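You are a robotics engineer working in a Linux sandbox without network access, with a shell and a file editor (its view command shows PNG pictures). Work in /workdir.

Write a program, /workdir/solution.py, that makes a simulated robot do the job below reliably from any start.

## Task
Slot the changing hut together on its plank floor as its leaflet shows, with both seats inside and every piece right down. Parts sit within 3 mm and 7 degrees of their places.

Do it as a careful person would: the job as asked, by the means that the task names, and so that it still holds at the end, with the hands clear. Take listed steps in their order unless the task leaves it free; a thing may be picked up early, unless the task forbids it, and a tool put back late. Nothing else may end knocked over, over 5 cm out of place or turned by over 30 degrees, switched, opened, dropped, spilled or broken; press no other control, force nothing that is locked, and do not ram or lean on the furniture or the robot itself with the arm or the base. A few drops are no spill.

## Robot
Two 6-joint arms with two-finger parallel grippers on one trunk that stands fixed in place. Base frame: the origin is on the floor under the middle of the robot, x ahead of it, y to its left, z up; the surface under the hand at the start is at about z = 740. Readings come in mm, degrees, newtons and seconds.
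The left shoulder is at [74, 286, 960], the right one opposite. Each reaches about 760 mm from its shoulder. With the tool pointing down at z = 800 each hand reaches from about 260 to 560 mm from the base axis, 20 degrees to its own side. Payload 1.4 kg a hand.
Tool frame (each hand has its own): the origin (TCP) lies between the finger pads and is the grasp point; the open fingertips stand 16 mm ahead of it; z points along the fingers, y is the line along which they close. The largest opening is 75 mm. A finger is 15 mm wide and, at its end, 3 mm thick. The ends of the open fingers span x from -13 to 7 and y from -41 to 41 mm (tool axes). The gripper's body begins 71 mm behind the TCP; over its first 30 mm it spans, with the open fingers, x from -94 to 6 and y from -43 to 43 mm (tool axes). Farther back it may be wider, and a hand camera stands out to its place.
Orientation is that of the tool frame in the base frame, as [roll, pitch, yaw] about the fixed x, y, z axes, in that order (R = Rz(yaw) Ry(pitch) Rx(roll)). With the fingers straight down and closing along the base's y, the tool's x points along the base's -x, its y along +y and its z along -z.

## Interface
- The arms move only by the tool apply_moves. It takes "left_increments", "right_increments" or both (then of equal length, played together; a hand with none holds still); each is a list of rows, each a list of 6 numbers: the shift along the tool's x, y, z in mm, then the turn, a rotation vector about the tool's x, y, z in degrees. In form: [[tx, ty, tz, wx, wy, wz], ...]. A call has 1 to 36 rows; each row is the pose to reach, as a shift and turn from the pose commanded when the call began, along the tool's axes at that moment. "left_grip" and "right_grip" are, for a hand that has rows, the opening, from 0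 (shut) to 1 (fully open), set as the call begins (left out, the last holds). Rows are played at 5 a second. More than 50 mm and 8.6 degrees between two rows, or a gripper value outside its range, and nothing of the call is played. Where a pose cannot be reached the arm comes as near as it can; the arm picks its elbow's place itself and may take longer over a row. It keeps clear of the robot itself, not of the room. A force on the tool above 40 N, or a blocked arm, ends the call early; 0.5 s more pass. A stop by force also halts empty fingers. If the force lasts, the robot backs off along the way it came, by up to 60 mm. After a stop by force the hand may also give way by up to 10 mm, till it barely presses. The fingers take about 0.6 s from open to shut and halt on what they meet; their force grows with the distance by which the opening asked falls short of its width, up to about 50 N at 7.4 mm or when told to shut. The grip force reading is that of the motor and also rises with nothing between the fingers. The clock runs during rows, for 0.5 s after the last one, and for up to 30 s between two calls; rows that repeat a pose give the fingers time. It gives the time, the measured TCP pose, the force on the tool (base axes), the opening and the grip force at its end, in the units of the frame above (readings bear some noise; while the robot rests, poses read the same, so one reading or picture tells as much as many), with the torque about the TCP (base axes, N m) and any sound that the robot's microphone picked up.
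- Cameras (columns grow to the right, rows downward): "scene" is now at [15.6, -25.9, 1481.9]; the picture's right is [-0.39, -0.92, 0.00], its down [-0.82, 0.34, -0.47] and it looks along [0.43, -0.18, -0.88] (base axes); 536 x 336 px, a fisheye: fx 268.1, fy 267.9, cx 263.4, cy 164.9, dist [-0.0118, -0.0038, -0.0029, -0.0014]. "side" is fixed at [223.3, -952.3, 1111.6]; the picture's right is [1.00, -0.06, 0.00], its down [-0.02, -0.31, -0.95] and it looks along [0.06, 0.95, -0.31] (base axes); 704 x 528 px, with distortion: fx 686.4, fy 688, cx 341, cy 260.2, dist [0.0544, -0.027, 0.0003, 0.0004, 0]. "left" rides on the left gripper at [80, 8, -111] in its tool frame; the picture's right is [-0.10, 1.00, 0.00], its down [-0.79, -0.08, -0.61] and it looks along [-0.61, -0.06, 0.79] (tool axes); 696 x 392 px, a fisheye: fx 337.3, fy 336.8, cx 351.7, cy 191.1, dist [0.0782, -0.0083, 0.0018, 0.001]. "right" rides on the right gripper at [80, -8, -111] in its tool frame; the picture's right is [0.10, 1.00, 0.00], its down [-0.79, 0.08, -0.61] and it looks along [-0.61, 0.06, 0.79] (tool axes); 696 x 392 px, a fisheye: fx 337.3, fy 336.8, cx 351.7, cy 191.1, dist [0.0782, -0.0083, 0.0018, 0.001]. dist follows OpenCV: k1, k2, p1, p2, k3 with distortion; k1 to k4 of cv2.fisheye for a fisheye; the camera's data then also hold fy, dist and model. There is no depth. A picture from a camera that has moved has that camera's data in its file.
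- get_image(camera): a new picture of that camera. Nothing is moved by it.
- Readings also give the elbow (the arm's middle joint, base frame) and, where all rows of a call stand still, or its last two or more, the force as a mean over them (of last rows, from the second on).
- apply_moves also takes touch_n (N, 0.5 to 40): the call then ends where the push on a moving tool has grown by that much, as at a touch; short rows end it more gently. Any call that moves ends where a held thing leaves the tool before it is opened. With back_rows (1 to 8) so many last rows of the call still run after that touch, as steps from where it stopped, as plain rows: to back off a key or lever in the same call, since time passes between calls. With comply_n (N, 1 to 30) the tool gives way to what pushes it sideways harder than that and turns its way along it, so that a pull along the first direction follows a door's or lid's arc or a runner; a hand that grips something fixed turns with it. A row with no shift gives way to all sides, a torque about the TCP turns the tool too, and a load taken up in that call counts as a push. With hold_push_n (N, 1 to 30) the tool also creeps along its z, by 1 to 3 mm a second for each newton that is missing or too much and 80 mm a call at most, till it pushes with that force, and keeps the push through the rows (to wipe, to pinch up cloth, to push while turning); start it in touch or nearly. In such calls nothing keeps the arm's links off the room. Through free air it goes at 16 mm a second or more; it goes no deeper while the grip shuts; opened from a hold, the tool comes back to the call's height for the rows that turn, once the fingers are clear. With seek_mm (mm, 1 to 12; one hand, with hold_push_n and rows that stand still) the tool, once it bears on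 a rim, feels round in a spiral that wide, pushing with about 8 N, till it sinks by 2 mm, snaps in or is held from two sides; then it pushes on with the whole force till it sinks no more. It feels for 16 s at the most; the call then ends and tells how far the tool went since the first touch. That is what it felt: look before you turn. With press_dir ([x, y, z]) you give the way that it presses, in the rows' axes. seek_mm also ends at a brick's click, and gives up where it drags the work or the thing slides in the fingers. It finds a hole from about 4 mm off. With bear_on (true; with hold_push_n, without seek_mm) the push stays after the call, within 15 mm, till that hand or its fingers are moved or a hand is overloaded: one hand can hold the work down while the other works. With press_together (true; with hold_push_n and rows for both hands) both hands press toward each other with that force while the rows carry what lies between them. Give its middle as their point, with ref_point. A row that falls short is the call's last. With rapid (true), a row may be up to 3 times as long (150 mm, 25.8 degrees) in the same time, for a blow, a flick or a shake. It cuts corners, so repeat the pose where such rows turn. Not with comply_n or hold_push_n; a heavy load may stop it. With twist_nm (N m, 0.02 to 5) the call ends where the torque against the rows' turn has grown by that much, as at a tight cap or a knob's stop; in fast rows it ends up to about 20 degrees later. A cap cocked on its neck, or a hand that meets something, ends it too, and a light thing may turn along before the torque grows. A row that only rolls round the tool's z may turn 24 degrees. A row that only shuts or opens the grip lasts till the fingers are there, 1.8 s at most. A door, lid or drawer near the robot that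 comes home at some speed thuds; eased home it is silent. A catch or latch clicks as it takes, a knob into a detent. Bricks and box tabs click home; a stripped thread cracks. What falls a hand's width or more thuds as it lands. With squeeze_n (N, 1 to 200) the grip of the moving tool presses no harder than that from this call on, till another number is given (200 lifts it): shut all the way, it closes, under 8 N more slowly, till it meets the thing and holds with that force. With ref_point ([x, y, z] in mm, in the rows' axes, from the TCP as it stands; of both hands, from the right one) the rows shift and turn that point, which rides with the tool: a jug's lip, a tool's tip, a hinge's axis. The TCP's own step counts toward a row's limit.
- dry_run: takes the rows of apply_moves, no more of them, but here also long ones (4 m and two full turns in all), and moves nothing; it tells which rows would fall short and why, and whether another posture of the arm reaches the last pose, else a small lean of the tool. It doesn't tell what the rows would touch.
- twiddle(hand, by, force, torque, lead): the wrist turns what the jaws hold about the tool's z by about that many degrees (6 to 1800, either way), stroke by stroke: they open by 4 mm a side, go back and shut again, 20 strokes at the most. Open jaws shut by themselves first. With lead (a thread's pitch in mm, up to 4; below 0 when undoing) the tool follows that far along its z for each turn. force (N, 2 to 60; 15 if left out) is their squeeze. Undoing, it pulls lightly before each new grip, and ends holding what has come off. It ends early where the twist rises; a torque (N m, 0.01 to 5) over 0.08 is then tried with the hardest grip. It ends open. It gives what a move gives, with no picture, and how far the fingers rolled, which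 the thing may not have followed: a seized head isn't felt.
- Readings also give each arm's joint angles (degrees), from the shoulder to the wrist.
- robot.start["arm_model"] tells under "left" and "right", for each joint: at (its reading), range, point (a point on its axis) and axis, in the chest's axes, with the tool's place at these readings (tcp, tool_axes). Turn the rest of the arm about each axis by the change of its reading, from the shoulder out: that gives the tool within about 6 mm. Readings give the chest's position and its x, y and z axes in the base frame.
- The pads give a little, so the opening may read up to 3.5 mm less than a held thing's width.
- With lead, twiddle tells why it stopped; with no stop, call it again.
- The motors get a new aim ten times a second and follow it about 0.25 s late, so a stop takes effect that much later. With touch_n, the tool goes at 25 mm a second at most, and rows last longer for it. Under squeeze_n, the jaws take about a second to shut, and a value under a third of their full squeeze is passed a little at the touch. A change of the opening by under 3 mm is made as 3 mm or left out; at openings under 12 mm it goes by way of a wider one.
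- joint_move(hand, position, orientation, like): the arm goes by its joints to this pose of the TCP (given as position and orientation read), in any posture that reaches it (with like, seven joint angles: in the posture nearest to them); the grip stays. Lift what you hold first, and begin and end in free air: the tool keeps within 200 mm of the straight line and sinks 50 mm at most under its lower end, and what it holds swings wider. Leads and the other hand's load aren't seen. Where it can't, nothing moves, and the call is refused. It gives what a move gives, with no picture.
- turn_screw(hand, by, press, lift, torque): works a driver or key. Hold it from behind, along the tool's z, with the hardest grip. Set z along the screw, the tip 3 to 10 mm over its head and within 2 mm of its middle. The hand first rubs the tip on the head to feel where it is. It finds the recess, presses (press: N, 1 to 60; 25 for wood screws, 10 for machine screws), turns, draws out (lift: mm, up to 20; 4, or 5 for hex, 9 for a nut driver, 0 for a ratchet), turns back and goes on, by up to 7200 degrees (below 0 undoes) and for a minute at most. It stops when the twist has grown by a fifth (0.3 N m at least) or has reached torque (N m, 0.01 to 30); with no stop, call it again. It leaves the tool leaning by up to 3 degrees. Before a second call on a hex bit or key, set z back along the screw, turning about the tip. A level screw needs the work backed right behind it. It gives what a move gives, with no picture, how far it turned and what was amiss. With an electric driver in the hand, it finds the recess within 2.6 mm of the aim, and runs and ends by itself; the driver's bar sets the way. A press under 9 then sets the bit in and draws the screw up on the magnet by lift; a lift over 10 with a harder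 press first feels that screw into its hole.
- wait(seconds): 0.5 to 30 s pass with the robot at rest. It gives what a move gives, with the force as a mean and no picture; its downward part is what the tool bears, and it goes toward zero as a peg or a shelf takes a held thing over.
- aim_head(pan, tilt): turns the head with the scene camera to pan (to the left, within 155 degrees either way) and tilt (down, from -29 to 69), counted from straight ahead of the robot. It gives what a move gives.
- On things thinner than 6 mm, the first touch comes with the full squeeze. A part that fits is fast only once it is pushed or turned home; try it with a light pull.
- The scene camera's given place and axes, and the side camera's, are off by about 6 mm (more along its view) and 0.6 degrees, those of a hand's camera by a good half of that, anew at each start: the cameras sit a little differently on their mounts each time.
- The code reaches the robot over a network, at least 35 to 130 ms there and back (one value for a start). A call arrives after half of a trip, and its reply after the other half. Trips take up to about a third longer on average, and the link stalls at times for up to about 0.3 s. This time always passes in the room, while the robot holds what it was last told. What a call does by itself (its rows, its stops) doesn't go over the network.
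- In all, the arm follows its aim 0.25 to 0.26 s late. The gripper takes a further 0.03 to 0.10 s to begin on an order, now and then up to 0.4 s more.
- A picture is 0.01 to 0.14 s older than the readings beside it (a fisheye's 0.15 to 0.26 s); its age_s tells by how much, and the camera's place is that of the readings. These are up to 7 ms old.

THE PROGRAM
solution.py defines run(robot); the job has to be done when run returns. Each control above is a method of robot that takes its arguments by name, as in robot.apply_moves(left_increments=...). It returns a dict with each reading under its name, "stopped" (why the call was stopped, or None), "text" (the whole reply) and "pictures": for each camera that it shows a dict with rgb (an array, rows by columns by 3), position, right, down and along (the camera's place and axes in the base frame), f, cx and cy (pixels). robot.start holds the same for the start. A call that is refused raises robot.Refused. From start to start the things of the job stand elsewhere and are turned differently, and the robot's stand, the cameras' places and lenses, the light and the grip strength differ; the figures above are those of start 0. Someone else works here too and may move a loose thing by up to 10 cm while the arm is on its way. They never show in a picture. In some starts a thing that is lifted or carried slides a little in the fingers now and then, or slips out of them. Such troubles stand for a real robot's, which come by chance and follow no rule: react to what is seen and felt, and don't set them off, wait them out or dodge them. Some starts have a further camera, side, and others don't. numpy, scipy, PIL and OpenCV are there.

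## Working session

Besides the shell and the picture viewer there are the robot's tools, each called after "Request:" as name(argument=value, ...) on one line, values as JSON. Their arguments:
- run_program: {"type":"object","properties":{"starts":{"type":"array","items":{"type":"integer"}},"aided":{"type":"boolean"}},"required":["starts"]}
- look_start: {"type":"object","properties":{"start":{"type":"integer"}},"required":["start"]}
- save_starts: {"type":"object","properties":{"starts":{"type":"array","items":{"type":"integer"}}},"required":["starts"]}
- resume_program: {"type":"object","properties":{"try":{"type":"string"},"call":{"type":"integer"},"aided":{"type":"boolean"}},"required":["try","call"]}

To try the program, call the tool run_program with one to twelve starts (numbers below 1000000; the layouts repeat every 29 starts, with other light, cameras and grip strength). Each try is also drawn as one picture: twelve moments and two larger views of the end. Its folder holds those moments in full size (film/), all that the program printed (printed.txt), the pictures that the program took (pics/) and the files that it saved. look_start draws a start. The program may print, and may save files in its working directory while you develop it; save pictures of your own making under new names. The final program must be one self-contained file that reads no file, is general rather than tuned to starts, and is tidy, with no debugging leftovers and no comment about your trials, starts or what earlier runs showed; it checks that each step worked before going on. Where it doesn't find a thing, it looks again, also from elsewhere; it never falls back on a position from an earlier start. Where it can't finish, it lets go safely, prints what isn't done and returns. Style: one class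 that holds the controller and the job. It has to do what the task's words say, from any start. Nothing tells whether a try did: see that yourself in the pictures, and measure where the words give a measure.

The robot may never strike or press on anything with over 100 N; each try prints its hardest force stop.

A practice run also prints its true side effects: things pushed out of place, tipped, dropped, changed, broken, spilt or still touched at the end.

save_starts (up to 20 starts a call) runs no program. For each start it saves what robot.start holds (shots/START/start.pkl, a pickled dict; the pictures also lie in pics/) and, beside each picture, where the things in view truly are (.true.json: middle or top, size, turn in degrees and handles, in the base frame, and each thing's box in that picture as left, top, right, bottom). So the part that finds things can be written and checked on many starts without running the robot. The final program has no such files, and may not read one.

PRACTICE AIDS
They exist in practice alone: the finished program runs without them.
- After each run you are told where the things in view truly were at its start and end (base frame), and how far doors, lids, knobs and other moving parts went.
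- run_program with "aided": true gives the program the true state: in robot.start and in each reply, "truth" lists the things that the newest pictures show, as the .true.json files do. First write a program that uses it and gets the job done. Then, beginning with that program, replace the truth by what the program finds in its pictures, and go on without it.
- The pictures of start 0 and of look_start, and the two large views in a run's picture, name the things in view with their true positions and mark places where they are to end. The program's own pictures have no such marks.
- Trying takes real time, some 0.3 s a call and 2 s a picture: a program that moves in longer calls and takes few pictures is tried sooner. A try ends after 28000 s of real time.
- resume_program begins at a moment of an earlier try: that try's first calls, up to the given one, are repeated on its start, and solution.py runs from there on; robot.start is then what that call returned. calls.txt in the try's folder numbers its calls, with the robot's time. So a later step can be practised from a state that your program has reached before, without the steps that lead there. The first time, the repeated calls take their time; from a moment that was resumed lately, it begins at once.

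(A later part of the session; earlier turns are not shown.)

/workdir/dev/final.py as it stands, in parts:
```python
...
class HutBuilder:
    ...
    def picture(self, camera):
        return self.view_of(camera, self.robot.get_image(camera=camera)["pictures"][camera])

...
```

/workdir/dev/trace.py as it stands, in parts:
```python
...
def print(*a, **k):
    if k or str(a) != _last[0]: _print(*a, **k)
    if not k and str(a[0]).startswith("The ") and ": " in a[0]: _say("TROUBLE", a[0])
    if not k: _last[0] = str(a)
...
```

Request:
run_program(starts=[29005,68022,132461,228829,322240,435022,580053,725027,870028,986001])

```text
start 29005: the program ran to its end; ended at 1421 s after 545 calls; force stops 1, the hardest at 40 N; side effects: none; picture: runs/038_start29005/film.png
truly, at the start (base frame, mm): cabin seat middle [219.0, -224.0, 760.0], turned -148.0 degrees; cabin seat middle [215.0, -405.0, 760.0], turned -90.0 degrees; striped gable middle [420.0, 40.0, 809.0], turned 0.0 degrees; striped gable middle [420.0, 90.0, 809.0], turned 0.0 degrees; striped gable middle [420.0, 140.0, 809.0], turned 0.0 degrees; plain cabin wall middle [475.0, -375.0, 787.0], turned -90.0 degrees; doorway wall middle [428.0, -375.0, 787.0], turned -90.0 degrees; pink cabin door middle [305.0, 40.0, 783.0], turned 0.0 degrees; purple cabin door middle [305.0, 90.0, 783.0], turned 0.0 degrees; picket fence middle [225.0, 50.0, 772.0], turned -90.0 degrees; picket fence middle [225.0, 140.0, 772.0], turned -90.0 degrees; cabin roof middle [322.0, -375.0, 776.0], turned -90.0 degrees; pennant flag middle [305.0, 175.0, 779.0], turned 90.0 degrees; hut work board middle [340.0, -130.0, 750.0], turned -90.0 degrees; plank floor middle [360.0, -130.0, 754.0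], turned -90.0 degrees; changing hut leaflet middle [667.0, -202.0, 873.0], turned -79.0 degrees
truly, at the end (base frame, mm): cabin seat middle [411.0, -93.0, 765.0], turned 90.0 degrees; cabin seat middle [412.0, -164.0, 765.0], turned -89.0 degrees; striped gable middle [392.0, -199.0, 811.0], turned 0.0 degrees; striped gable middle [391.0, -129.0, 811.0], turned 0.0 degrees; striped gable middle [391.0, -59.0, 811.0], turned 0.0 degrees; plain cabin wall middle [431.0, -129.0, 800.0], turned -90.0 degrees; doorway wall middle [352.0, -129.0, 800.0], turned -90.0 degrees; pink cabin door middle [331.0, -76.0, 785.0], turned 0.0 degrees; purple cabin door middle [331.0, -182.0, 785.0], turned 1.0 degrees; picket fence middle [279.0, -201.0, 774.0], turned -90.0 degrees; picket fence middle [278.0, -57.0, 774.0], turned -90.0 degrees; cabin roof middle [391.0, -128.0, 858.0], turned -90.0 degrees; pennant flag middle [392.0, -144.0, 905.0], turned -90.0 degrees; tower staircase middle [475.0, -650.0, 775.0], turned -90.0 degrees; plank floor middle [361.0, -129.0, 754.0], turned -90.0 degrees; slide tower middle [475.0, -730.0, 781.0], turned -90.0 degrees
The plain wall: it does not go right down.
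The fence: the right arm stopped short (stopped in row 14 (right hand): the force on the tool passed its limit at 40 N (the readings are from after the stop); the commanded pose is now the measured one).
The hut is built.

start 68022: the program ran to its end; ended at 1266 s after 480 calls; force stops 0; side effects: none; picture: runs/038_start68022/film.png
truly, at the start (base frame, mm): cabin seat middle [209.0, -211.0, 760.0], turned 146.0 degrees; cabin seat middle [224.0, -415.0, 760.0], turned 0.0 degrees; striped gable middle [420.0, 90.0, 809.0], turned 0.0 degrees; striped gable middle [420.0, 140.0, 809.0], turned 0.0 degrees; striped gable middle [420.0, 190.0, 809.0], turned 0.0 degrees; plain cabin wall middle [475.0, -325.0, 787.0], turned -90.0 degrees; doorway wall middle [428.0, -325.0, 787.0], turned -90.0 degrees; pink cabin door middle [305.0, 90.0, 783.0], turned 0.0 degrees; purple cabin door middle [305.0, 140.0, 783.0], turned 0.0 degrees; picket fence middle [225.0, 100.0, 772.0], turned -90.0 degrees; picket fence middle [225.0, 190.0, 772.0], turned -90.0 degrees; cabin roof middle [322.0, -325.0, 776.0], turned -90.0 degrees; pennant flag middle [305.0, 225.0, 779.0], turned 90.0 degrees; plank floor middle [360.0, -80.0, 754.0], turned -90.0 degrees; hut work board middle [340.0, -80.0, 750.0], turned -90.0 degrees; changing hut leaflet middle [647.0, 18.0, 873.0], turned -97.0 degrees
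truly, at the end (base frame, mm): cabin seat middle [410.0, -45.0, 765.0], turned -91.0 degrees; cabin seat middle [409.0, -115.0, 765.0], turned -91.0 degrees; striped gable middle [389.0, -150.0, 811.0], turned -1.0 degrees; striped gable middle [389.0, -80.0, 811.0], turned -1.0 degrees; striped gable middle [390.0, -10.0, 811.0], turned -1.0 degrees; plain cabin wall middle [429.0, -80.0, 800.0], turned -90.0 degrees; doorway wall middle [349.0, -79.0, 800.0], turned -91.0 degrees; pink cabin door middle [329.0, -26.0, 785.0], turned -1.0 degrees; purple cabin door middle [328.0, -132.0, 785.0], turned 0.0 degrees; picket fence middle [276.0, -151.0, 774.0], turned -91.0 degrees; picket fence middle [277.0, -7.0, 774.0], turned -91.0 degrees; cabin roof middle [389.0, -80.0, 858.0], turned -90.0 degrees; pennant flag middle [389.0, -95.0, 905.0], turned -91.0 degrees; tower staircase middle [475.0, -600.0, 775.0], turned -90.0 degrees; slide tower middle [475.0, -680.0, 781.0], turned -90.0 degrees; striped lifebuoy middle [425.0, -745.0, 746.0], turned -90.0 degrees
The hut is built.

start 132461: the program ran to its end; ended at 1377 s after 526 calls; force stops 0; side effects: none; picture: runs/038_start132461/film.png
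truly, at the start (base frame, mm): cabin seat middle [358.0, -176.0, 760.0], turned -100.0 degrees; cabin seat middle [361.0, -369.0, 760.0], turned -127.0 degrees; striped gable middle [570.0, 140.0, 809.0], turned 0.0 degrees; striped gable middle [570.0, 190.0, 809.0], turned 0.0 degrees; striped gable middle [570.0, 240.0, 809.0], turned 0.0 degrees; plain cabin wall middle [625.0, -275.0, 787.0], turned -90.0 degrees; doorway wall middle [578.0, -275.0, 787.0], turned -90.0 degrees; pink cabin door middle [455.0, 140.0, 783.0], turned 0.0 degrees; purple cabin door middle [455.0, 190.0, 783.0], turned 0.0 degrees; picket fence middle [375.0, 150.0, 772.0], turned -90.0 degrees; picket fence middle [375.0, 240.0, 772.0], turned -90.0 degrees; cabin roof middle [472.0, -275.0, 776.0], turned -90.0 degrees; pennant flag middle [455.0, 275.0, 779.0], turned 90.0 degrees; plank floor middle [510.0, -30.0, 754.0], turned -90.0 degrees; hut work board middle [490.0, -30.0, 750.0], turned -90.0 degrees
truly, at the end (base frame, mm): cabin seat middle [533.0, -71.0, 765.0], turned 85.0 degrees; cabin seat middle [538.0, 0.0, 765.0], turned -94.0 degrees; striped gable middle [511.0, -105.0, 811.0], turned -4.0 degrees; striped gable middle [516.0, -35.0, 811.0], turned -4.0 degrees; striped gable middle [520.0, 35.0, 811.0], turned -4.0 degrees; plain cabin wall middle [555.0, -38.0, 800.0], turned -94.0 degrees; doorway wall middle [476.0, -32.0, 800.0], turned -94.0 degrees; pink cabin door middle [459.0, 23.0, 785.0], turned -4.0 degrees; purple cabin door middle [452.0, -83.0, 785.0], turned -4.0 degrees; picket fence middle [399.0, -99.0, 774.0], turned -94.0 degrees; picket fence middle [408.0, 45.0, 774.0], turned -94.0 degrees; cabin roof middle [516.0, -35.0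, 858.0], turned -94.0 degrees; pennant flag middle [514.0, -50.0, 905.0], turned -94.0 degrees
The hut is built.

start 228829: the program ran to its end; ended at 1293 s after 476 calls; force stops 0; side effects: none; picture: runs/038_start228829/film.png
truly, at the start (base frame, mm): cabin seat middle [308.0, -171.0, 760.0], turned -119.0 degrees; cabin seat middle [294.0, -274.0, 760.0], turned 167.0 degrees; striped gable middle [520.0, 140.0, 809.0], turned 0.0 degrees; striped gable middle [520.0, 190.0, 809.0], turned 0.0 degrees; striped gable middle [520.0, 240.0, 809.0], turned 0.0 degrees; plain cabin wall middle [575.0, -275.0, 787.0], turned -90.0 degrees; doorway wall middle [528.0, -275.0, 787.0], turned -90.0 degrees; pink cabin door middle [405.0, 140.0, 783.0], turned 0.0 degrees; purple cabin door middle [405.0, 190.0, 783.0], turned 0.0 degrees; picket fence middle [325.0, 150.0, 772.0], turned -90.0 degrees; picket fence middle [325.0, 240.0, 772.0], turned -90.0 degrees; cabin roof middle [422.0, -275.0, 776.0], turned -90.0 degrees; pennant flag middle [405.0, 275.0, 779.0], turned 90.0 degrees; plank floor middle [460.0, -30.0, 754.0], turned -90.0 degrees; hut work board middle [440.0, -30.0, 750.0], turned -90.0 degrees
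truly, at the end (base frame, mm): cabin seat middle [512.0, -68.0, 765.0], turned 89.0 degrees; cabin seat middle [513.0, 2.0, 765.0], turned 89.0 degrees; striped gable middle [491.0, -103.0, 811.0], turned -1.0 degrees; striped gable middle [492.0, -33.0, 811.0], turned -1.0 degrees; striped gable middle [493.0, 37.0, 811.0], turned -1.0 degrees; plain cabin wall middle [532.0, -34.0, 800.0], turned -91.0 degrees; doorway wall middle [453.0, -32.0, 800.0], turned -91.0 degrees; pink cabin door middle [433.0, 21.0, 785.0], turned -1.0 degrees; purple cabin door middle [431.0, -85.0, 785.0], turned -1.0 degrees; picket fence middle [379.0, -103.0, 774.0], turned -91.0 degrees; picket fence middle [381.0, 41.0, 774.0], turned -91.0 degrees; cabin roof middle [492.0, -33.0, 858.0], turned -91.0 degrees; pennant flag middle [492.0, -49.0, 905.0], turned -91.0 degrees; tower staircase middle [575.0, -550.0, 775.0], turned -90.0 degrees; slide tower middle [575.0, -630.0, 781.0], turned -90.0 degrees
The hut is built.

start 322240: the program ran to its end; ended at 1266 s after 463 calls; force stops 0; side effects: none; picture: runs/038_start322240/film.png
truly, at the start (base frame, mm): cabin seat middle [298.0, -112.0, 760.0], turned -47.0 degrees; cabin seat middle [294.0, -306.0, 760.0], turned 46.0 degrees; striped gable middle [520.0, 140.0, 809.0], turned 0.0 degrees; striped gable middle [520.0, 190.0, 809.0], turned 0.0 degrees; striped gable middle [520.0, 240.0, 809.0], turned 0.0 degrees; plain cabin wall middle [575.0, -275.0, 787.0], turned -90.0 degrees; doorway wall middle [528.0, -275.0, 787.0], turned -90.0 degrees; pink cabin door middle [405.0, 140.0, 783.0], turned 0.0 degrees; purple cabin door middle [405.0, 190.0, 783.0], turned 0.0 degrees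; picket fence middle [325.0, 150.0, 772.0], turned -90.0 degrees; picket fence middle [325.0, 240.0, 772.0], turned -90.0 degrees; cabin roof middle [422.0, -275.0, 776.0], turned -90.0 degrees; pennant flag middle [405.0, 275.0, 779.0], turned 90.0 degrees; plank floor middle [460.0, -30.0, 754.0], turned -90.0 degrees; hut work board middle [440.0, -30.0, 750.0], turned -90.0 degrees
truly, at the end (base frame, mm): cabin seat middle [510.0, 5.0, 765.0], turned -91.0 degrees; cabin seat middle [511.0, -65.0, 765.0], turned -90.0 degrees; striped gable middle [490.0, -100.0, 811.0], turned 0.0 degrees; striped gable middle [490.0, -30.0, 811.0], turned 0.0 degrees; striped gable middle [490.0, 40.0, 811.0], turned 0.0 degrees; plain cabin wall middle [530.0, -30.0, 800.0], turned -90.0 degrees; doorway wall middle [451.0, -30.0, 800.0], turned -90.0 degrees; pink cabin door middle [430.0, 23.0, 785.0], turned 0.0 degrees; purple cabin door middle [430.0, -83.0, 785.0], turned 0.0 degrees; picket fence middle [378.0, -103.0, 774.0], turned -90.0 degrees; picket fence middle [378.0, 42.0, 774.0], turned -90.0 degrees; cabin roof middle [490.0, -30.0, 858.0], turned -90.0 degrees; pennant flag middle [490.0, -46.0, 905.0], turned -90.0 degrees; tower staircase middle [575.0, -550.0, 775.0], turned -90.0 degrees; slide tower middle [575.0, -630.0, 781.0], turned -90.0 degrees
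The hut is built.

start 435022: the program ran to its end; ended at 1478 s after 550 calls; force stops 0; side effects: none; picture: runs/038_start435022/film.png
truly, at the start (base frame, mm): cabin seat middle [290.0, -184.0, 760.0], turned 104.0 degrees; cabin seat middle [303.0, -300.0, 760.0], turned -122.0 degrees; striped gable middle [520.0, 90.0, 809.0], turned 0.0 degrees; striped gable middle [520.0, 140.0, 809.0], turned 0.0 degrees; striped gable middle [520.0, 190.0, 809.0], turned 0.0 degrees; plain cabin wall middle [575.0, -325.0, 787.0], turned -90.0 degrees; doorway wall middle [528.0, -325.0, 787.0], turned -90.0 degrees; pink cabin door middle [405.0, 90.0, 783.0], turned 0.0 degrees; purple cabin door middle [405.0, 140.0, 783.0], turned 0.0 degrees; picket fence middle [325.0, 100.0, 772.0], turned -90.0 degrees; picket fence middle [325.0, 190.0, 772.0], turned -90.0 degrees; cabin roof middle [422.0, -325.0, 776.0], turned -90.0 degrees; pennant flag middle [405.0, 225.0, 779.0], turned 90.0 degrees; plank floor middle [460.0, -80.0, 754.0], turned -90.0 degrees; hut work board middle [440.0, -80.0, 750.0], turned -90.0 degrees
truly, at the end (base frame, mm): cabin seat middle [511.0, -115.0, 765.0], turned -90.0 degrees; cabin seat middle [511.0, -45.0, 765.0], turned -89.0 degrees; striped gable middle [491.0, -150.0, 811.0], turned 0.0 degrees; striped gable middle [491.0, -80.0, 811.0], turned 0.0 degrees; striped gable middle [491.0, -10.0, 811.0], turned 0.0 degrees; plain cabin wall middle [531.0, -80.0, 800.0], turned -90.0 degrees; doorway wall middle [451.0, -80.0, 800.0], turned -90.0 degrees; pink cabin door middle [430.0, -26.0, 785.0], turned 0.0 degrees; purple cabin door middle [430.0, -133.0, 785.0], turned 0.0 degrees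; picket fence middle [378.0, -152.0, 774.0], turned -90.0 degrees; picket fence middle [378.0, -7.0, 774.0], turned -90.0 degrees; cabin roof middle [491.0, -80.0, 858.0], turned -90.0 degrees; pennant flag middle [491.0, -96.0, 905.0], turned -91.0 degrees; tower staircase middle [575.0, -600.0, 775.0], turned -90.0 degrees
The plain wall: something is in the fingers' way.
The hut is built.

start 580053: the program ran to its end; ended at 1224 s after 460 calls; force stops 0; side effects: none; picture: runs/038_start580053/film.png
truly, at the start (base frame, mm): cabin seat middle [245.0, -198.0, 760.0], turned -46.0 degrees; cabin seat middle [272.0, -374.0, 760.0], turned 76.0 degrees; striped gable middle [470.0, 90.0, 809.0], turned 0.0 degrees; striped gable middle [470.0, 140.0, 809.0], turned 0.0 degrees; striped gable middle [470.0, 190.0, 809.0], turned 0.0 degrees; plain cabin wall middle [525.0, -325.0, 787.0], turned -90.0 degrees; doorway wall middle [478.0, -325.0, 787.0], turned -90.0 degrees; pink cabin door middle [355.0, 90.0, 783.0], turned 0.0 degrees; purple cabin door middle [355.0, 140.0, 783.0], turned 0.0 degrees; picket fence middle [275.0, 100.0, 772.0], turned -90.0 degrees; picket fence middle [275.0, 190.0, 772.0], turned -90.0 degrees; cabin roof middle [372.0, -325.0, 776.0], turned -90.0 degrees; pennant flag middle [355.0, 225.0, 779.0], turned 90.0 degrees; plank floor middle [410.0, -80.0, 754.0], turned -90.0 degrees; hut work board middle [390.0, -80.0, 750.0], turned -90.0 degrees; changing hut leaflet middle [706.0, -82.0, 873.0], turned -87.0 degrees
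truly, at the end (base frame, mm): cabin seat middle [461.0, -115.0, 765.0], turned 89.0 degrees; cabin seat middle [461.0, -45.0, 765.0], turned 89.0 degrees; striped gable middle [440.0, -150.0, 811.0], turned -1.0 degrees; striped gable middle [440.0, -80.0, 811.0], turned -1.0 degrees; striped gable middle [440.0, -10.0, 811.0], turned -1.0 degrees; plain cabin wall middle [480.0, -80.0, 800.0], turned -90.0 degrees; doorway wall middle [401.0, -79.0, 800.0], turned -90.0 degrees; pink cabin door middle [380.0, -27.0, 785.0], turned 0.0 degrees; purple cabin door middle [380.0, -133.0, 785.0], turned 0.0 degrees; picket fence middle [328.0, -152.0, 774.0], turned -91.0 degrees; picket fence middle [328.0, -8.0, 774.0], turned -90.0 degrees; cabin roof middle [440.0, -80.0, 858.0], turned -90.0 degrees; pennant flag middle [441.0, -95.0, 905.0], turned -90.0 degrees; tower staircase middle [525.0, -600.0, 775.0], turned -90.0 degrees; slide tower middle [525.0, -680.0, 781.0], turned -90.0 degrees
The hut is built.

start 725027: the program ran to its end; ended at 1099 s after 415 calls; force stops 0; side effects: none; picture: runs/038_start725027/film.png
truly, at the start (base frame, mm): cabin seat middle [244.0, -183.0, 760.0], turned 12.0 degrees; cabin seat middle [250.0, -364.0, 760.0], turned 25.0 degrees; striped gable middle [470.0, 140.0, 809.0], turned 0.0 degrees; striped gable middle [470.0, 190.0, 809.0], turned 0.0 degrees; striped gable middle [470.0, 240.0, 809.0], turned 0.0 degrees; plain cabin wall middle [525.0, -275.0, 787.0], turned -90.0 degrees; doorway wall middle [478.0, -275.0, 787.0], turned -90.0 degrees; pink cabin door middle [355.0, 140.0, 783.0], turned 0.0 degrees; purple cabin door middle [355.0, 190.0, 783.0], turned 0.0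 degrees; picket fence middle [275.0, 150.0, 772.0], turned -90.0 degrees; picket fence middle [275.0, 240.0, 772.0], turned -90.0 degrees; cabin roof middle [372.0, -275.0, 776.0], turned -90.0 degrees; pennant flag middle [355.0, 275.0, 779.0], turned 90.0 degrees; plank floor middle [410.0, -30.0, 754.0], turned -90.0 degrees; hut work board middle [390.0, -30.0, 750.0], turned -90.0 degrees; changing hut leaflet middle [731.0, -33.0, 873.0], turned -106.0 degrees
truly, at the end (base frame, mm): cabin seat middle [460.0, 5.0, 765.0], turned 89.0 degrees; cabin seat middle [461.0, -65.0, 765.0], turned -90.0 degrees; striped gable middle [441.0, -100.0, 811.0], turned 0.0 degrees; striped gable middle [441.0, -30.0, 811.0], turned 0.0 degrees; striped gable middle [441.0, 40.0, 811.0], turned 0.0 degrees; plain cabin wall middle [480.0, -30.0, 800.0], turned -90.0 degrees; doorway wall middle [401.0, -30.0, 800.0], turned -90.0 degrees; pink cabin door middle [380.0, 23.0, 785.0], turned 0.0 degrees; purple cabin door middle [380.0, -83.0, 785.0], turned 0.0 degrees; picket fence middle [328.0, -102.0, 774.0], turned -90.0 degrees; picket fence middle [328.0, 42.0, 774.0], turned -90.0 degrees; cabin roof middle [441.0, -30.0, 858.0], turned -90.0 degrees; pennant flag middle [440.0, -45.0, 905.0], turned -91.0 degrees; tower staircase middle [525.0, -550.0, 775.0], turned -90.0 degrees; slide tower middle [525.0, -630.0, 781.0], turned -90.0 degrees; striped lifebuoy middle [475.0, -695.0, 746.0], turned -90.0 degrees
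The hut is built.

start 870028: the program ran to its end; ended at 1312 s after 482 calls; force stops 1, the hardest at 40 N; side effects: none; picture: runs/038_start870028/film.png
truly, at the start (base frame, mm): cabin seat middle [226.0, -289.0, 760.0], turned 94.0 degrees; cabin seat middle [202.0, -409.0, 760.0], turned 92.0 degrees; striped gable middle [420.0, 90.0, 809.0], turned 0.0 degrees; striped gable middle [420.0, 140.0, 809.0], turned 0.0 degrees; striped gable middle [420.0, 190.0, 809.0], turned 0.0 degrees; plain cabin wall middle [475.0, -325.0, 787.0], turned -90.0 degrees; doorway wall middle [428.0, -325.0, 787.0], turned -90.0 degrees; pink cabin door middle [305.0, 90.0, 783.0], turned 0.0 degrees; purple cabin door middle [305.0, 140.0, 783.0], turned 0.0 degrees; picket fence middle [225.0, 100.0, 772.0], turned -90.0 degrees; picket fence middle [225.0, 190.0, 772.0], turned -90.0 degrees; cabin roof middle [322.0, -325.0, 776.0], turned -90.0 degrees; pennant flag middle [305.0, 225.0, 779.0], turned 90.0 degrees; plank floor middle [360.0, -80.0, 754.0], turned -90.0 degrees; hut work board middle [340.0, -80.0, 750.0], turned -90.0 degrees; changing hut leaflet middle [672.0, 35.0, 873.0], turned -89.0 degrees
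truly, at the end (base frame, mm): cabin seat middle [410.0, -45.0, 765.0], turned -90.0 degrees; cabin seat middle [410.0, -115.0, 765.0], turned 91.0 degrees; striped gable middle [391.0, -150.0, 811.0], turned -1.0 degrees; striped gable middle [391.0, -80.0, 811.0], turned -1.0 degrees; striped gable middle [390.0, -10.0, 811.0], turned 0.0 degrees; plain cabin wall middle [430.0, -80.0, 800.0], turned -90.0 degrees; doorway wall middle [351.0, -79.0, 800.0], turned -90.0 degrees; pink cabin door middle [330.0, -27.0, 785.0], turned 0.0 degrees; purple cabin door middle [330.0, -133.0, 785.0], turned 0.0 degrees; picket fence middle [278.0, -152.0, 774.0], turned -90.0 degrees; picket fence middle [278.0, -8.0, 774.0], turned -90.0 degrees; cabin roof middle [391.0, -78.0, 858.0], turned 90.0 degrees; pennant flag middle [391.0, -94.0, 905.0], turned -90.0 degrees; tower staircase middle [475.0, -600.0, 775.0], turned -90.0 degrees; slide tower middle [475.0, -680.0, 781.0], turned -90.0 degrees; striped lifebuoy middle [425.0, -745.0, 746.0], turned -90.0 degrees
The fence: the left arm stopped short (stopped in row 1 (left hand): the force on the tool passed its limit at 40 N (the readings are from after the stop); the commanded pose is now the measured one).
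The hut is built.

start 986001: the program ran to its end; ended at 1559 s after 571 calls; force stops 0; side effects: none; picture: runs/038_start986001/film.png
truly, at the start (base frame, mm): cabin seat middle [359.0, -307.0, 760.0], turned 157.0 degrees; cabin seat middle [334.0, -439.0, 760.0], turned -97.0 degrees; striped gable middle [570.0, 90.0, 809.0], turned 0.0 degrees; striped gable middle [570.0, 140.0, 809.0], turned 0.0 degrees; striped gable middle [570.0, 190.0, 809.0], turned 0.0 degrees; plain cabin wall middle [625.0, -325.0, 787.0], turned -90.0 degrees; doorway wall middle [578.0, -325.0, 787.0], turned -90.0 degrees; pink cabin door middle [455.0, 90.0, 783.0], turned 0.0 degrees; purple cabin door middle [455.0, 140.0, 783.0], turned 0.0 degrees; picket fence middle [375.0, 100.0, 772.0], turned -90.0 degrees; picket fence middle [375.0, 190.0, 772.0], turned -90.0 degrees; cabin roof middle [483.0, -439.0, 776.0], turned -86.0 degrees; pennant flag middle [455.0, 225.0, 779.0], turned 90.0 degrees; plank floor middle [510.0, -80.0, 754.0], turned -90.0 degrees; hut work board middle [490.0, -80.0, 750.0], turned -90.0 degrees
truly, at the end (base frame, mm): cabin seat middle [537.0, -51.0, 765.0], turned 86.0 degrees; cabin seat middle [532.0, -120.0, 765.0], turned 85.0 degrees; striped gable middle [510.0, -153.0, 811.0], turned -4.0 degrees; striped gable middle [515.0, -84.0, 811.0], turned -4.0 degrees; striped gable middle [519.0, -14.0, 811.0], turned -4.0 degrees; plain cabin wall middle [554.0, -87.0, 800.0], turned -94.0 degrees; doorway wall middle [474.0, -81.0, 800.0], turned -94.0 degrees; pink cabin door middle [457.0, -28.0, 785.0], turned -4.0 degrees; purple cabin door middle [450.0, -134.0, 785.0], turned -4.0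 degrees; picket fence middle [397.0, -149.0, 774.0], turned -94.0 degrees; picket fence middle [406.0, -5.0, 774.0], turned -94.0 degrees; cabin roof middle [515.0, -82.0, 858.0], turned 86.0 degrees; pennant flag middle [514.0, -98.0, 905.0], turned -94.0 degrees
The hut is built.
```

```bash
cd /workdir; for s in 29005 870028; do echo "== $s"; ls runs/038_start$s; n=$(grep -n joint_move runs/038_start$s/calls.txt | tail -2 | head -1 | cut -d: -f1); sed -n "$((n-16)),$((n+9))p" runs/038_start$s/calls.txt | tr '\n' ';' | sed 's/apply_moves/mv/g; s/get_image/img/g'; echo; ls runs/038_start$s/pics | grep -c png; ls runs/038_start$s/pics | grep png | sed -n '80,110p' | tr '\n' ' '; echo; done
```

```text
== 29005
calls.txt
film
film.png
pics
printed.txt
solution.py
417 1082.7 s mv;418 1085.2 s mv;419 1087.2 s mv;420 1089.8 s mv;421 1093.6 s mv;422 1094.8 s mv;423 1095.5 s mv;424 1097.7 s mv;425 1102.0 s mv;426 1107.6 s mv;427 1114.2 s mv;428 1114.2 s img;429 1114.3 s img;430 1117.3 s mv;431 1120.3 s mv;432 1123.5 s mv;433 1124.2 s joint_move;434 1125.0 s joint_move;435 1131.5 s mv;436 1132.7 s mv;437 1133.4 s mv;438 1134.8 s mv;439 1137.7 s mv;440 1138.9 s mv;441 1145.2 s mv;442 1151.3 s mv;
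180
272_right.png 274_left.png 275_right.png 283_left.png 284_right.png 285_left.png 286_right.png 287_left.png 288_right.png 289_left.png 290_right.png 294_left.png 295_right.png 300_left.png 301_right.png 303_left.png 304_right.png 306_left.png 307_right.png 309_left.png 310_right.png 312_left.png 313_right.png 318_left.png 319_right.png 320_left.png 321_right.png 325_right.png 336_left.png 337_right.png 341_left.png 
== 870028
calls.txt
film
film.png
pics
printed.txt
solution.py
317 888.3 s mv;318 891.3 s mv;319 891.4 s img;320 891.5 s img;321 899.1 s mv;322 900.3 s mv;323 907.5 s mv;324 911.6 s mv;325 911.8 s img;326 917.0 s mv;327 921.1 s mv;328 927.4 s mv;329 927.5 s img;330 931.0 s mv;331 933.8 s mv;332 936.4 s mv;333 937.2 s joint_move;334 938.0 s joint_move;335 938.9 s mv;336 940.3 s mv;337 943.3 s mv;338 944.7 s mv;339 950.6 s mv;340 950.8 s img;341 955.7 s mv;342 961.6 s mv;
150
299_right.png 300_left.png 305_right.png 306_left.png 310_right.png 311_left.png 315_left.png 326_right.png 327_left.png 331_right.png 332_left.png 336_right.png 337_left.png 342_left.png 352_right.png 353_left.png 354_right.png 355_left.png 360_right.png 361_left.png 365_right.png 366_left.png 371_right.png 376_left.png 387_left.png 390_left.png 403_right.png 404_left.png 408_right.png 409_left.png 413_right.png 
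```

```bash
cd /workdir; ls runs/038_start29005/pics | grep png | awk -F_ '$1>395 && $1<475' | tr '\n' ' '; python3 - <<'E'
import cv2,glob,numpy as np,os
fs=[f for f in sorted(glob.glob('runs/038_start29005/pics/*.png')) if 412<=int(os.path.basename(f)[:3])<=456][:6]
ims=[]
for f in fs:
    im=cv2.imread(f); cv2.putText(im,os.path.basename(f),(5,20),0,.7,(0,255,255),2); ims.append(im)
while len(ims)%2: ims.append(ims[0]*0)
cv2.imwrite('/tmp/v.png',np.vstack([np.hstack(ims[i:i+2]) for i in range(0,len(ims),2)]))
E
```

```text
404_right.png 405_left.png 410_right.png 411_left.png 415_right.png 416_left.png 421_right.png 434_left.png 435_right.png 439_left.png 440_right.png 444_left.png 445_right.png 452_left.png 453_right.png 457_left.png 458_right.png 462_right.png 
```

View /tmp/v.png

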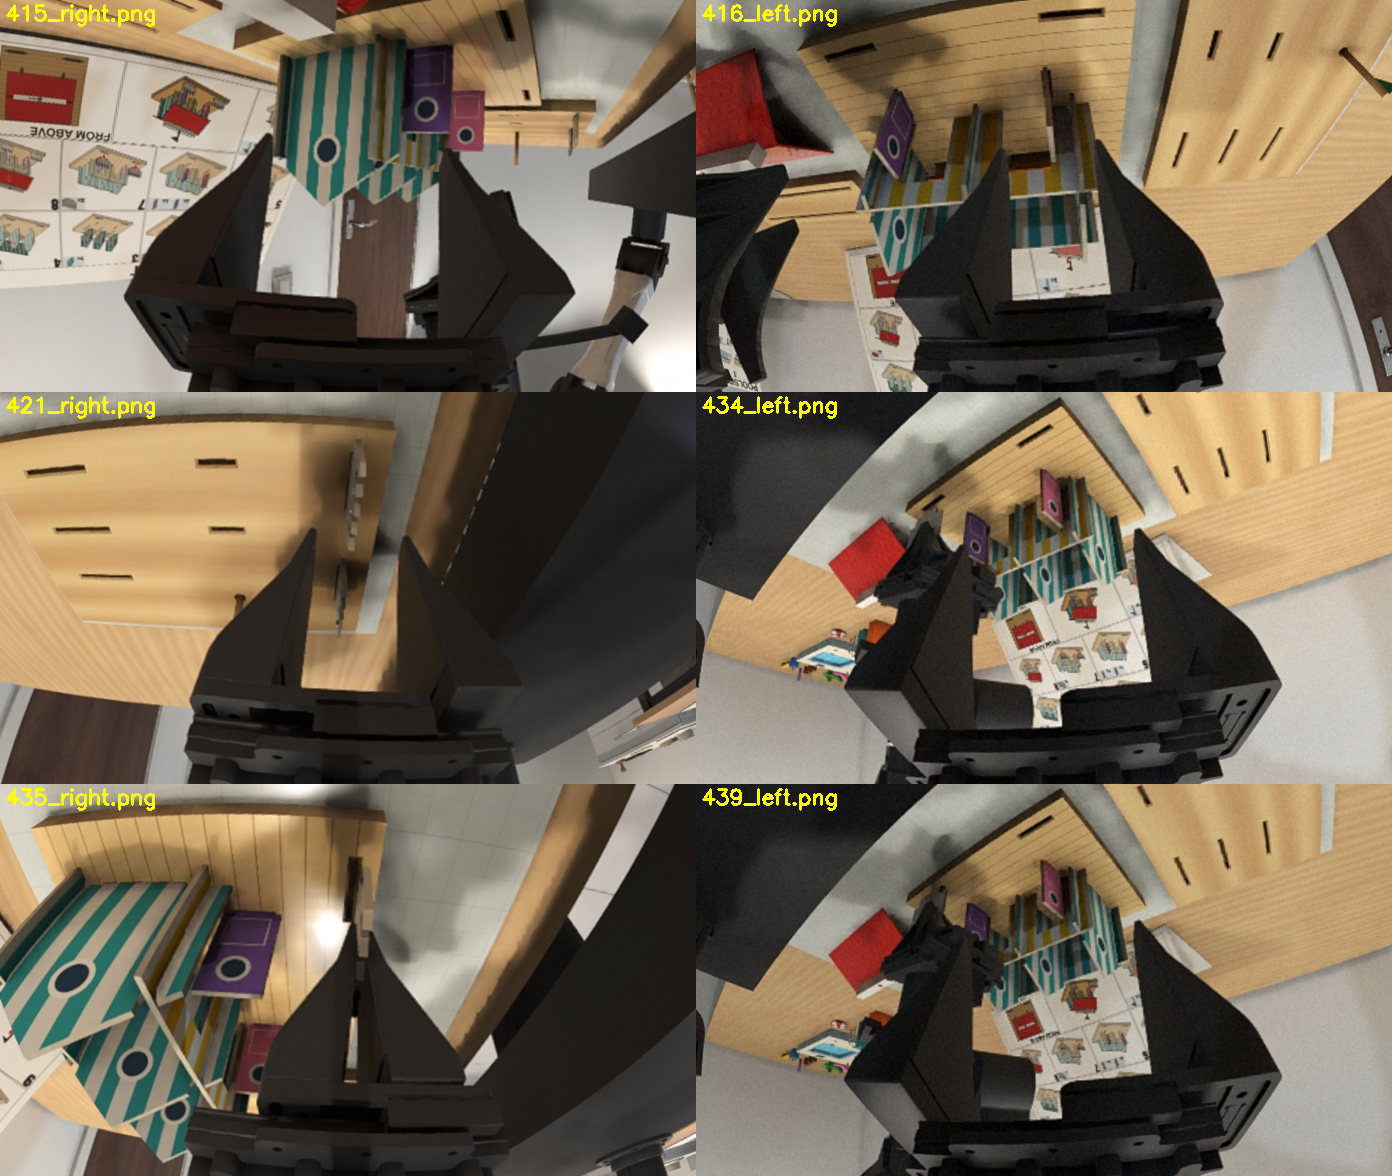

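```bash
cd /workdir; python3 - <<'E'
import numpy as np
# order: seat+y, seat-y, gables -,0,+, plain, doorway, pink, purple, fence-, fence+, roof, flag  (x y turn)
D={
29005:"411 -93 90 412 -164 -89 392 -199 0 391 -129 0 391 -59 0 431 -129 -90 352 -129 -90 331 -76 0 331 -182 1 279 -201 -90 278 -57 -90 391 -128 -90 392 -144 -90",
68022:"410 -45 -91 409 -115 -91 389 -150 -1 389 -80 -1 390 -10 -1 429 -80 -90 349 -79 -91 329 -26 -1 328 -132 0 276 -151 -91 277 -7 -91 389 -80 -90 389 -95 -91",
132461:"538 0 -94 533 -71 85 511 -105 -4 516 -35 -4 520 35 -4 555 -38 -94 476 -32 -94 459 23 -4 452 -83 -4 399 -99 -94 408 45 -94 516 -35 -94 514 -50 -94",
228829:"513 2 89 512 -68 89 491 -103 -1 492 -33 -1 493 37 -1 532 -34 -91 453 -32 -91 433 21 -1 431 -85 -1 379 -103 -91 381 41 -91 492 -33 -91 492 -49 -91",
322240:"510 5 -91 511 -65 -90 490 -100 0 490 -30 0 490 40 0 530 -30 -90 451 -30 -90 430 23 0 430 -83 0 378 -103 -90 378 42 -90 490 -30 -90 490 -46 -90",
435022:"511 -45 -89 511 -115 -90 491 -150 0 491 -80 0 491 -10 0 531 -80 -90 451 -80 -90 430 -26 0 430 -133 0 378 -152 -90 378 -7 -90 491 -80 -90 491 -96 -91",
580053:"461 -45 89 461 -115 89 440 -150 -1 440 -80 -1 440 -10 -1 480 -80 -90 401 -79 -90 380 -27 0 380 -133 0 328 -152 -91 328 -8 -90 440 -80 -90 441 -95 -90",
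725027:"460 5 89 461 -65 -90 441 -100 0 441 -30 0 441 40 0 480 -30 -90 401 -30 -90 380 23 0 380 -83 0 328 -102 -90 328 42 -90 441 -30 -90 440 -45 -91",
870028:"410 -45 -90 410 -115 91 391 -150 -1 391 -80 -1 390 -10 0 430 -80 -90 351 -79 -90 330 -27 0 330 -133 0 278 -152 -90 278 -8 -90 391 -78 90 391 -94 -90",
986001:"537 -51 86 532 -120 85 510 -153 -4 515 -84 -4 519 -14 -4 554 -87 -94 474 -81 -94 457 -28 -4 450 -134 -4 397 -149 -94 406 -5 -94 515 -82 86 514 -98 -94"}
N=np.array([(50,35,90),(50,-35,90),(30,-70,0),(30,0,0),(30,70,0),(70,0,90),(-10,0,90),(-31,53,0),(-31,-53,0),(-83,-72,90),(-83,72,90),(30,0,90),(30,-13.5,90)])
n=N[:,0]+1j*N[:,1]; k=[0,1,2,3,4,7,8,9,10]
for s,t in D.items():
    a=np.array(t.split(),float).reshape(-1,3); p=a[:,0]+1j*a[:,1]
    r=((p[k]-p[k].mean())*(n[k]-n[k].mean()).conj()).sum(); r/=abs(r); o=p[k].mean()-r*n[k].mean()
    e=abs(p-o-r*n); y=(a[:,2]-np.degrees(np.angle(r))-N[:,2]+90)%180-90
    print(s,f"floor {o.real:.0f},{o.imag:.0f} turn {np.degrees(np.angle(r)):.1f} | others {e[:11].max():.1f} roof {e[11]:.1f} flag {e[12]:.1f} mm | turn {abs(y).max():.1f}")
E
cmp solution.py runs/038_start29005/solution.py && echo "solution.py is the file that was tried"
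```

```text
29005 floor 362,-129 turn 0.3 | others 0.8 roof 0.9 flag 1.8 mm | turn 0.7
68022 floor 359,-80 turn -0.5 | others 0.7 roof 0.5 flag 1.7 mm | turn 0.5
132461 floor 486,-33 turn -3.8 | others 1.2 roof 0.5 flag 2.3 mm | turn 1.2
228829 floor 463,-32 turn -0.9 | others 0.8 roof 0.6 flag 2.7 mm | turn 0.1
322240 floor 461,-30 turn 0.1 | others 0.8 roof 0.6 flag 2.5 mm | turn 1.1
435022 floor 461,-80 turn -0.1 | others 0.7 roof 0.2 flag 2.7 mm | turn 1.1
580053 floor 411,-80 turn 0.0 | others 1.1 roof 0.7 flag 1.5 mm | turn 1.0
725027 floor 411,-30 turn 0.0 | others 0.9 roof 0.1 flag 1.8 mm | turn 1.0
870028 floor 361,-80 turn 0.1 | others 1.1 roof 2.0 flag 0.6 mm | turn 1.1
986001 floor 485,-82 turn -3.6 | others 1.0 roof 2.2 flag 0.5 mm | turn 1.4
solution.py is the file that was tried
```

View /workdir/runs/038_start986001/film.png

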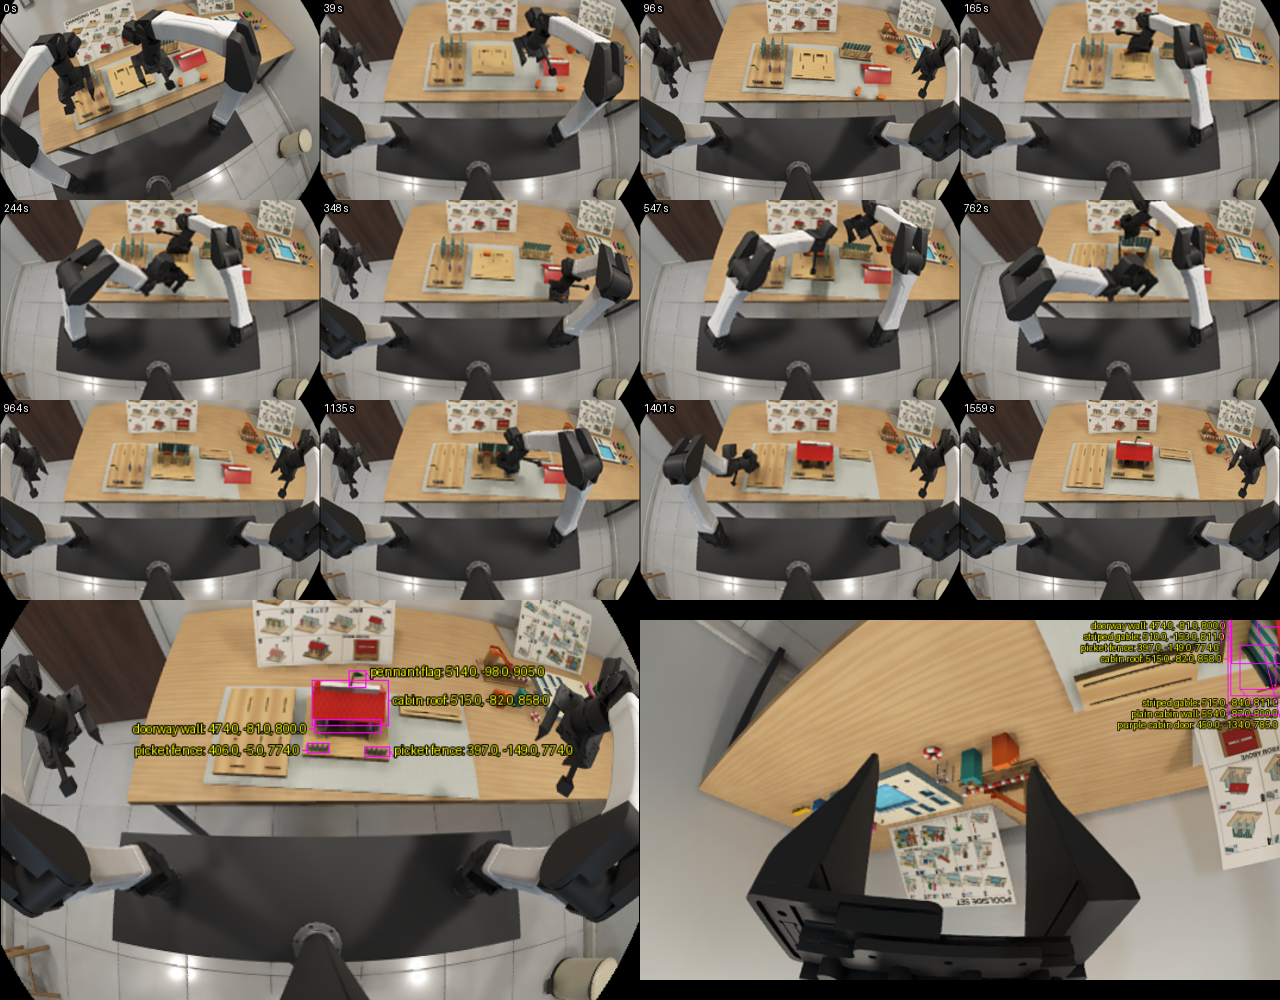

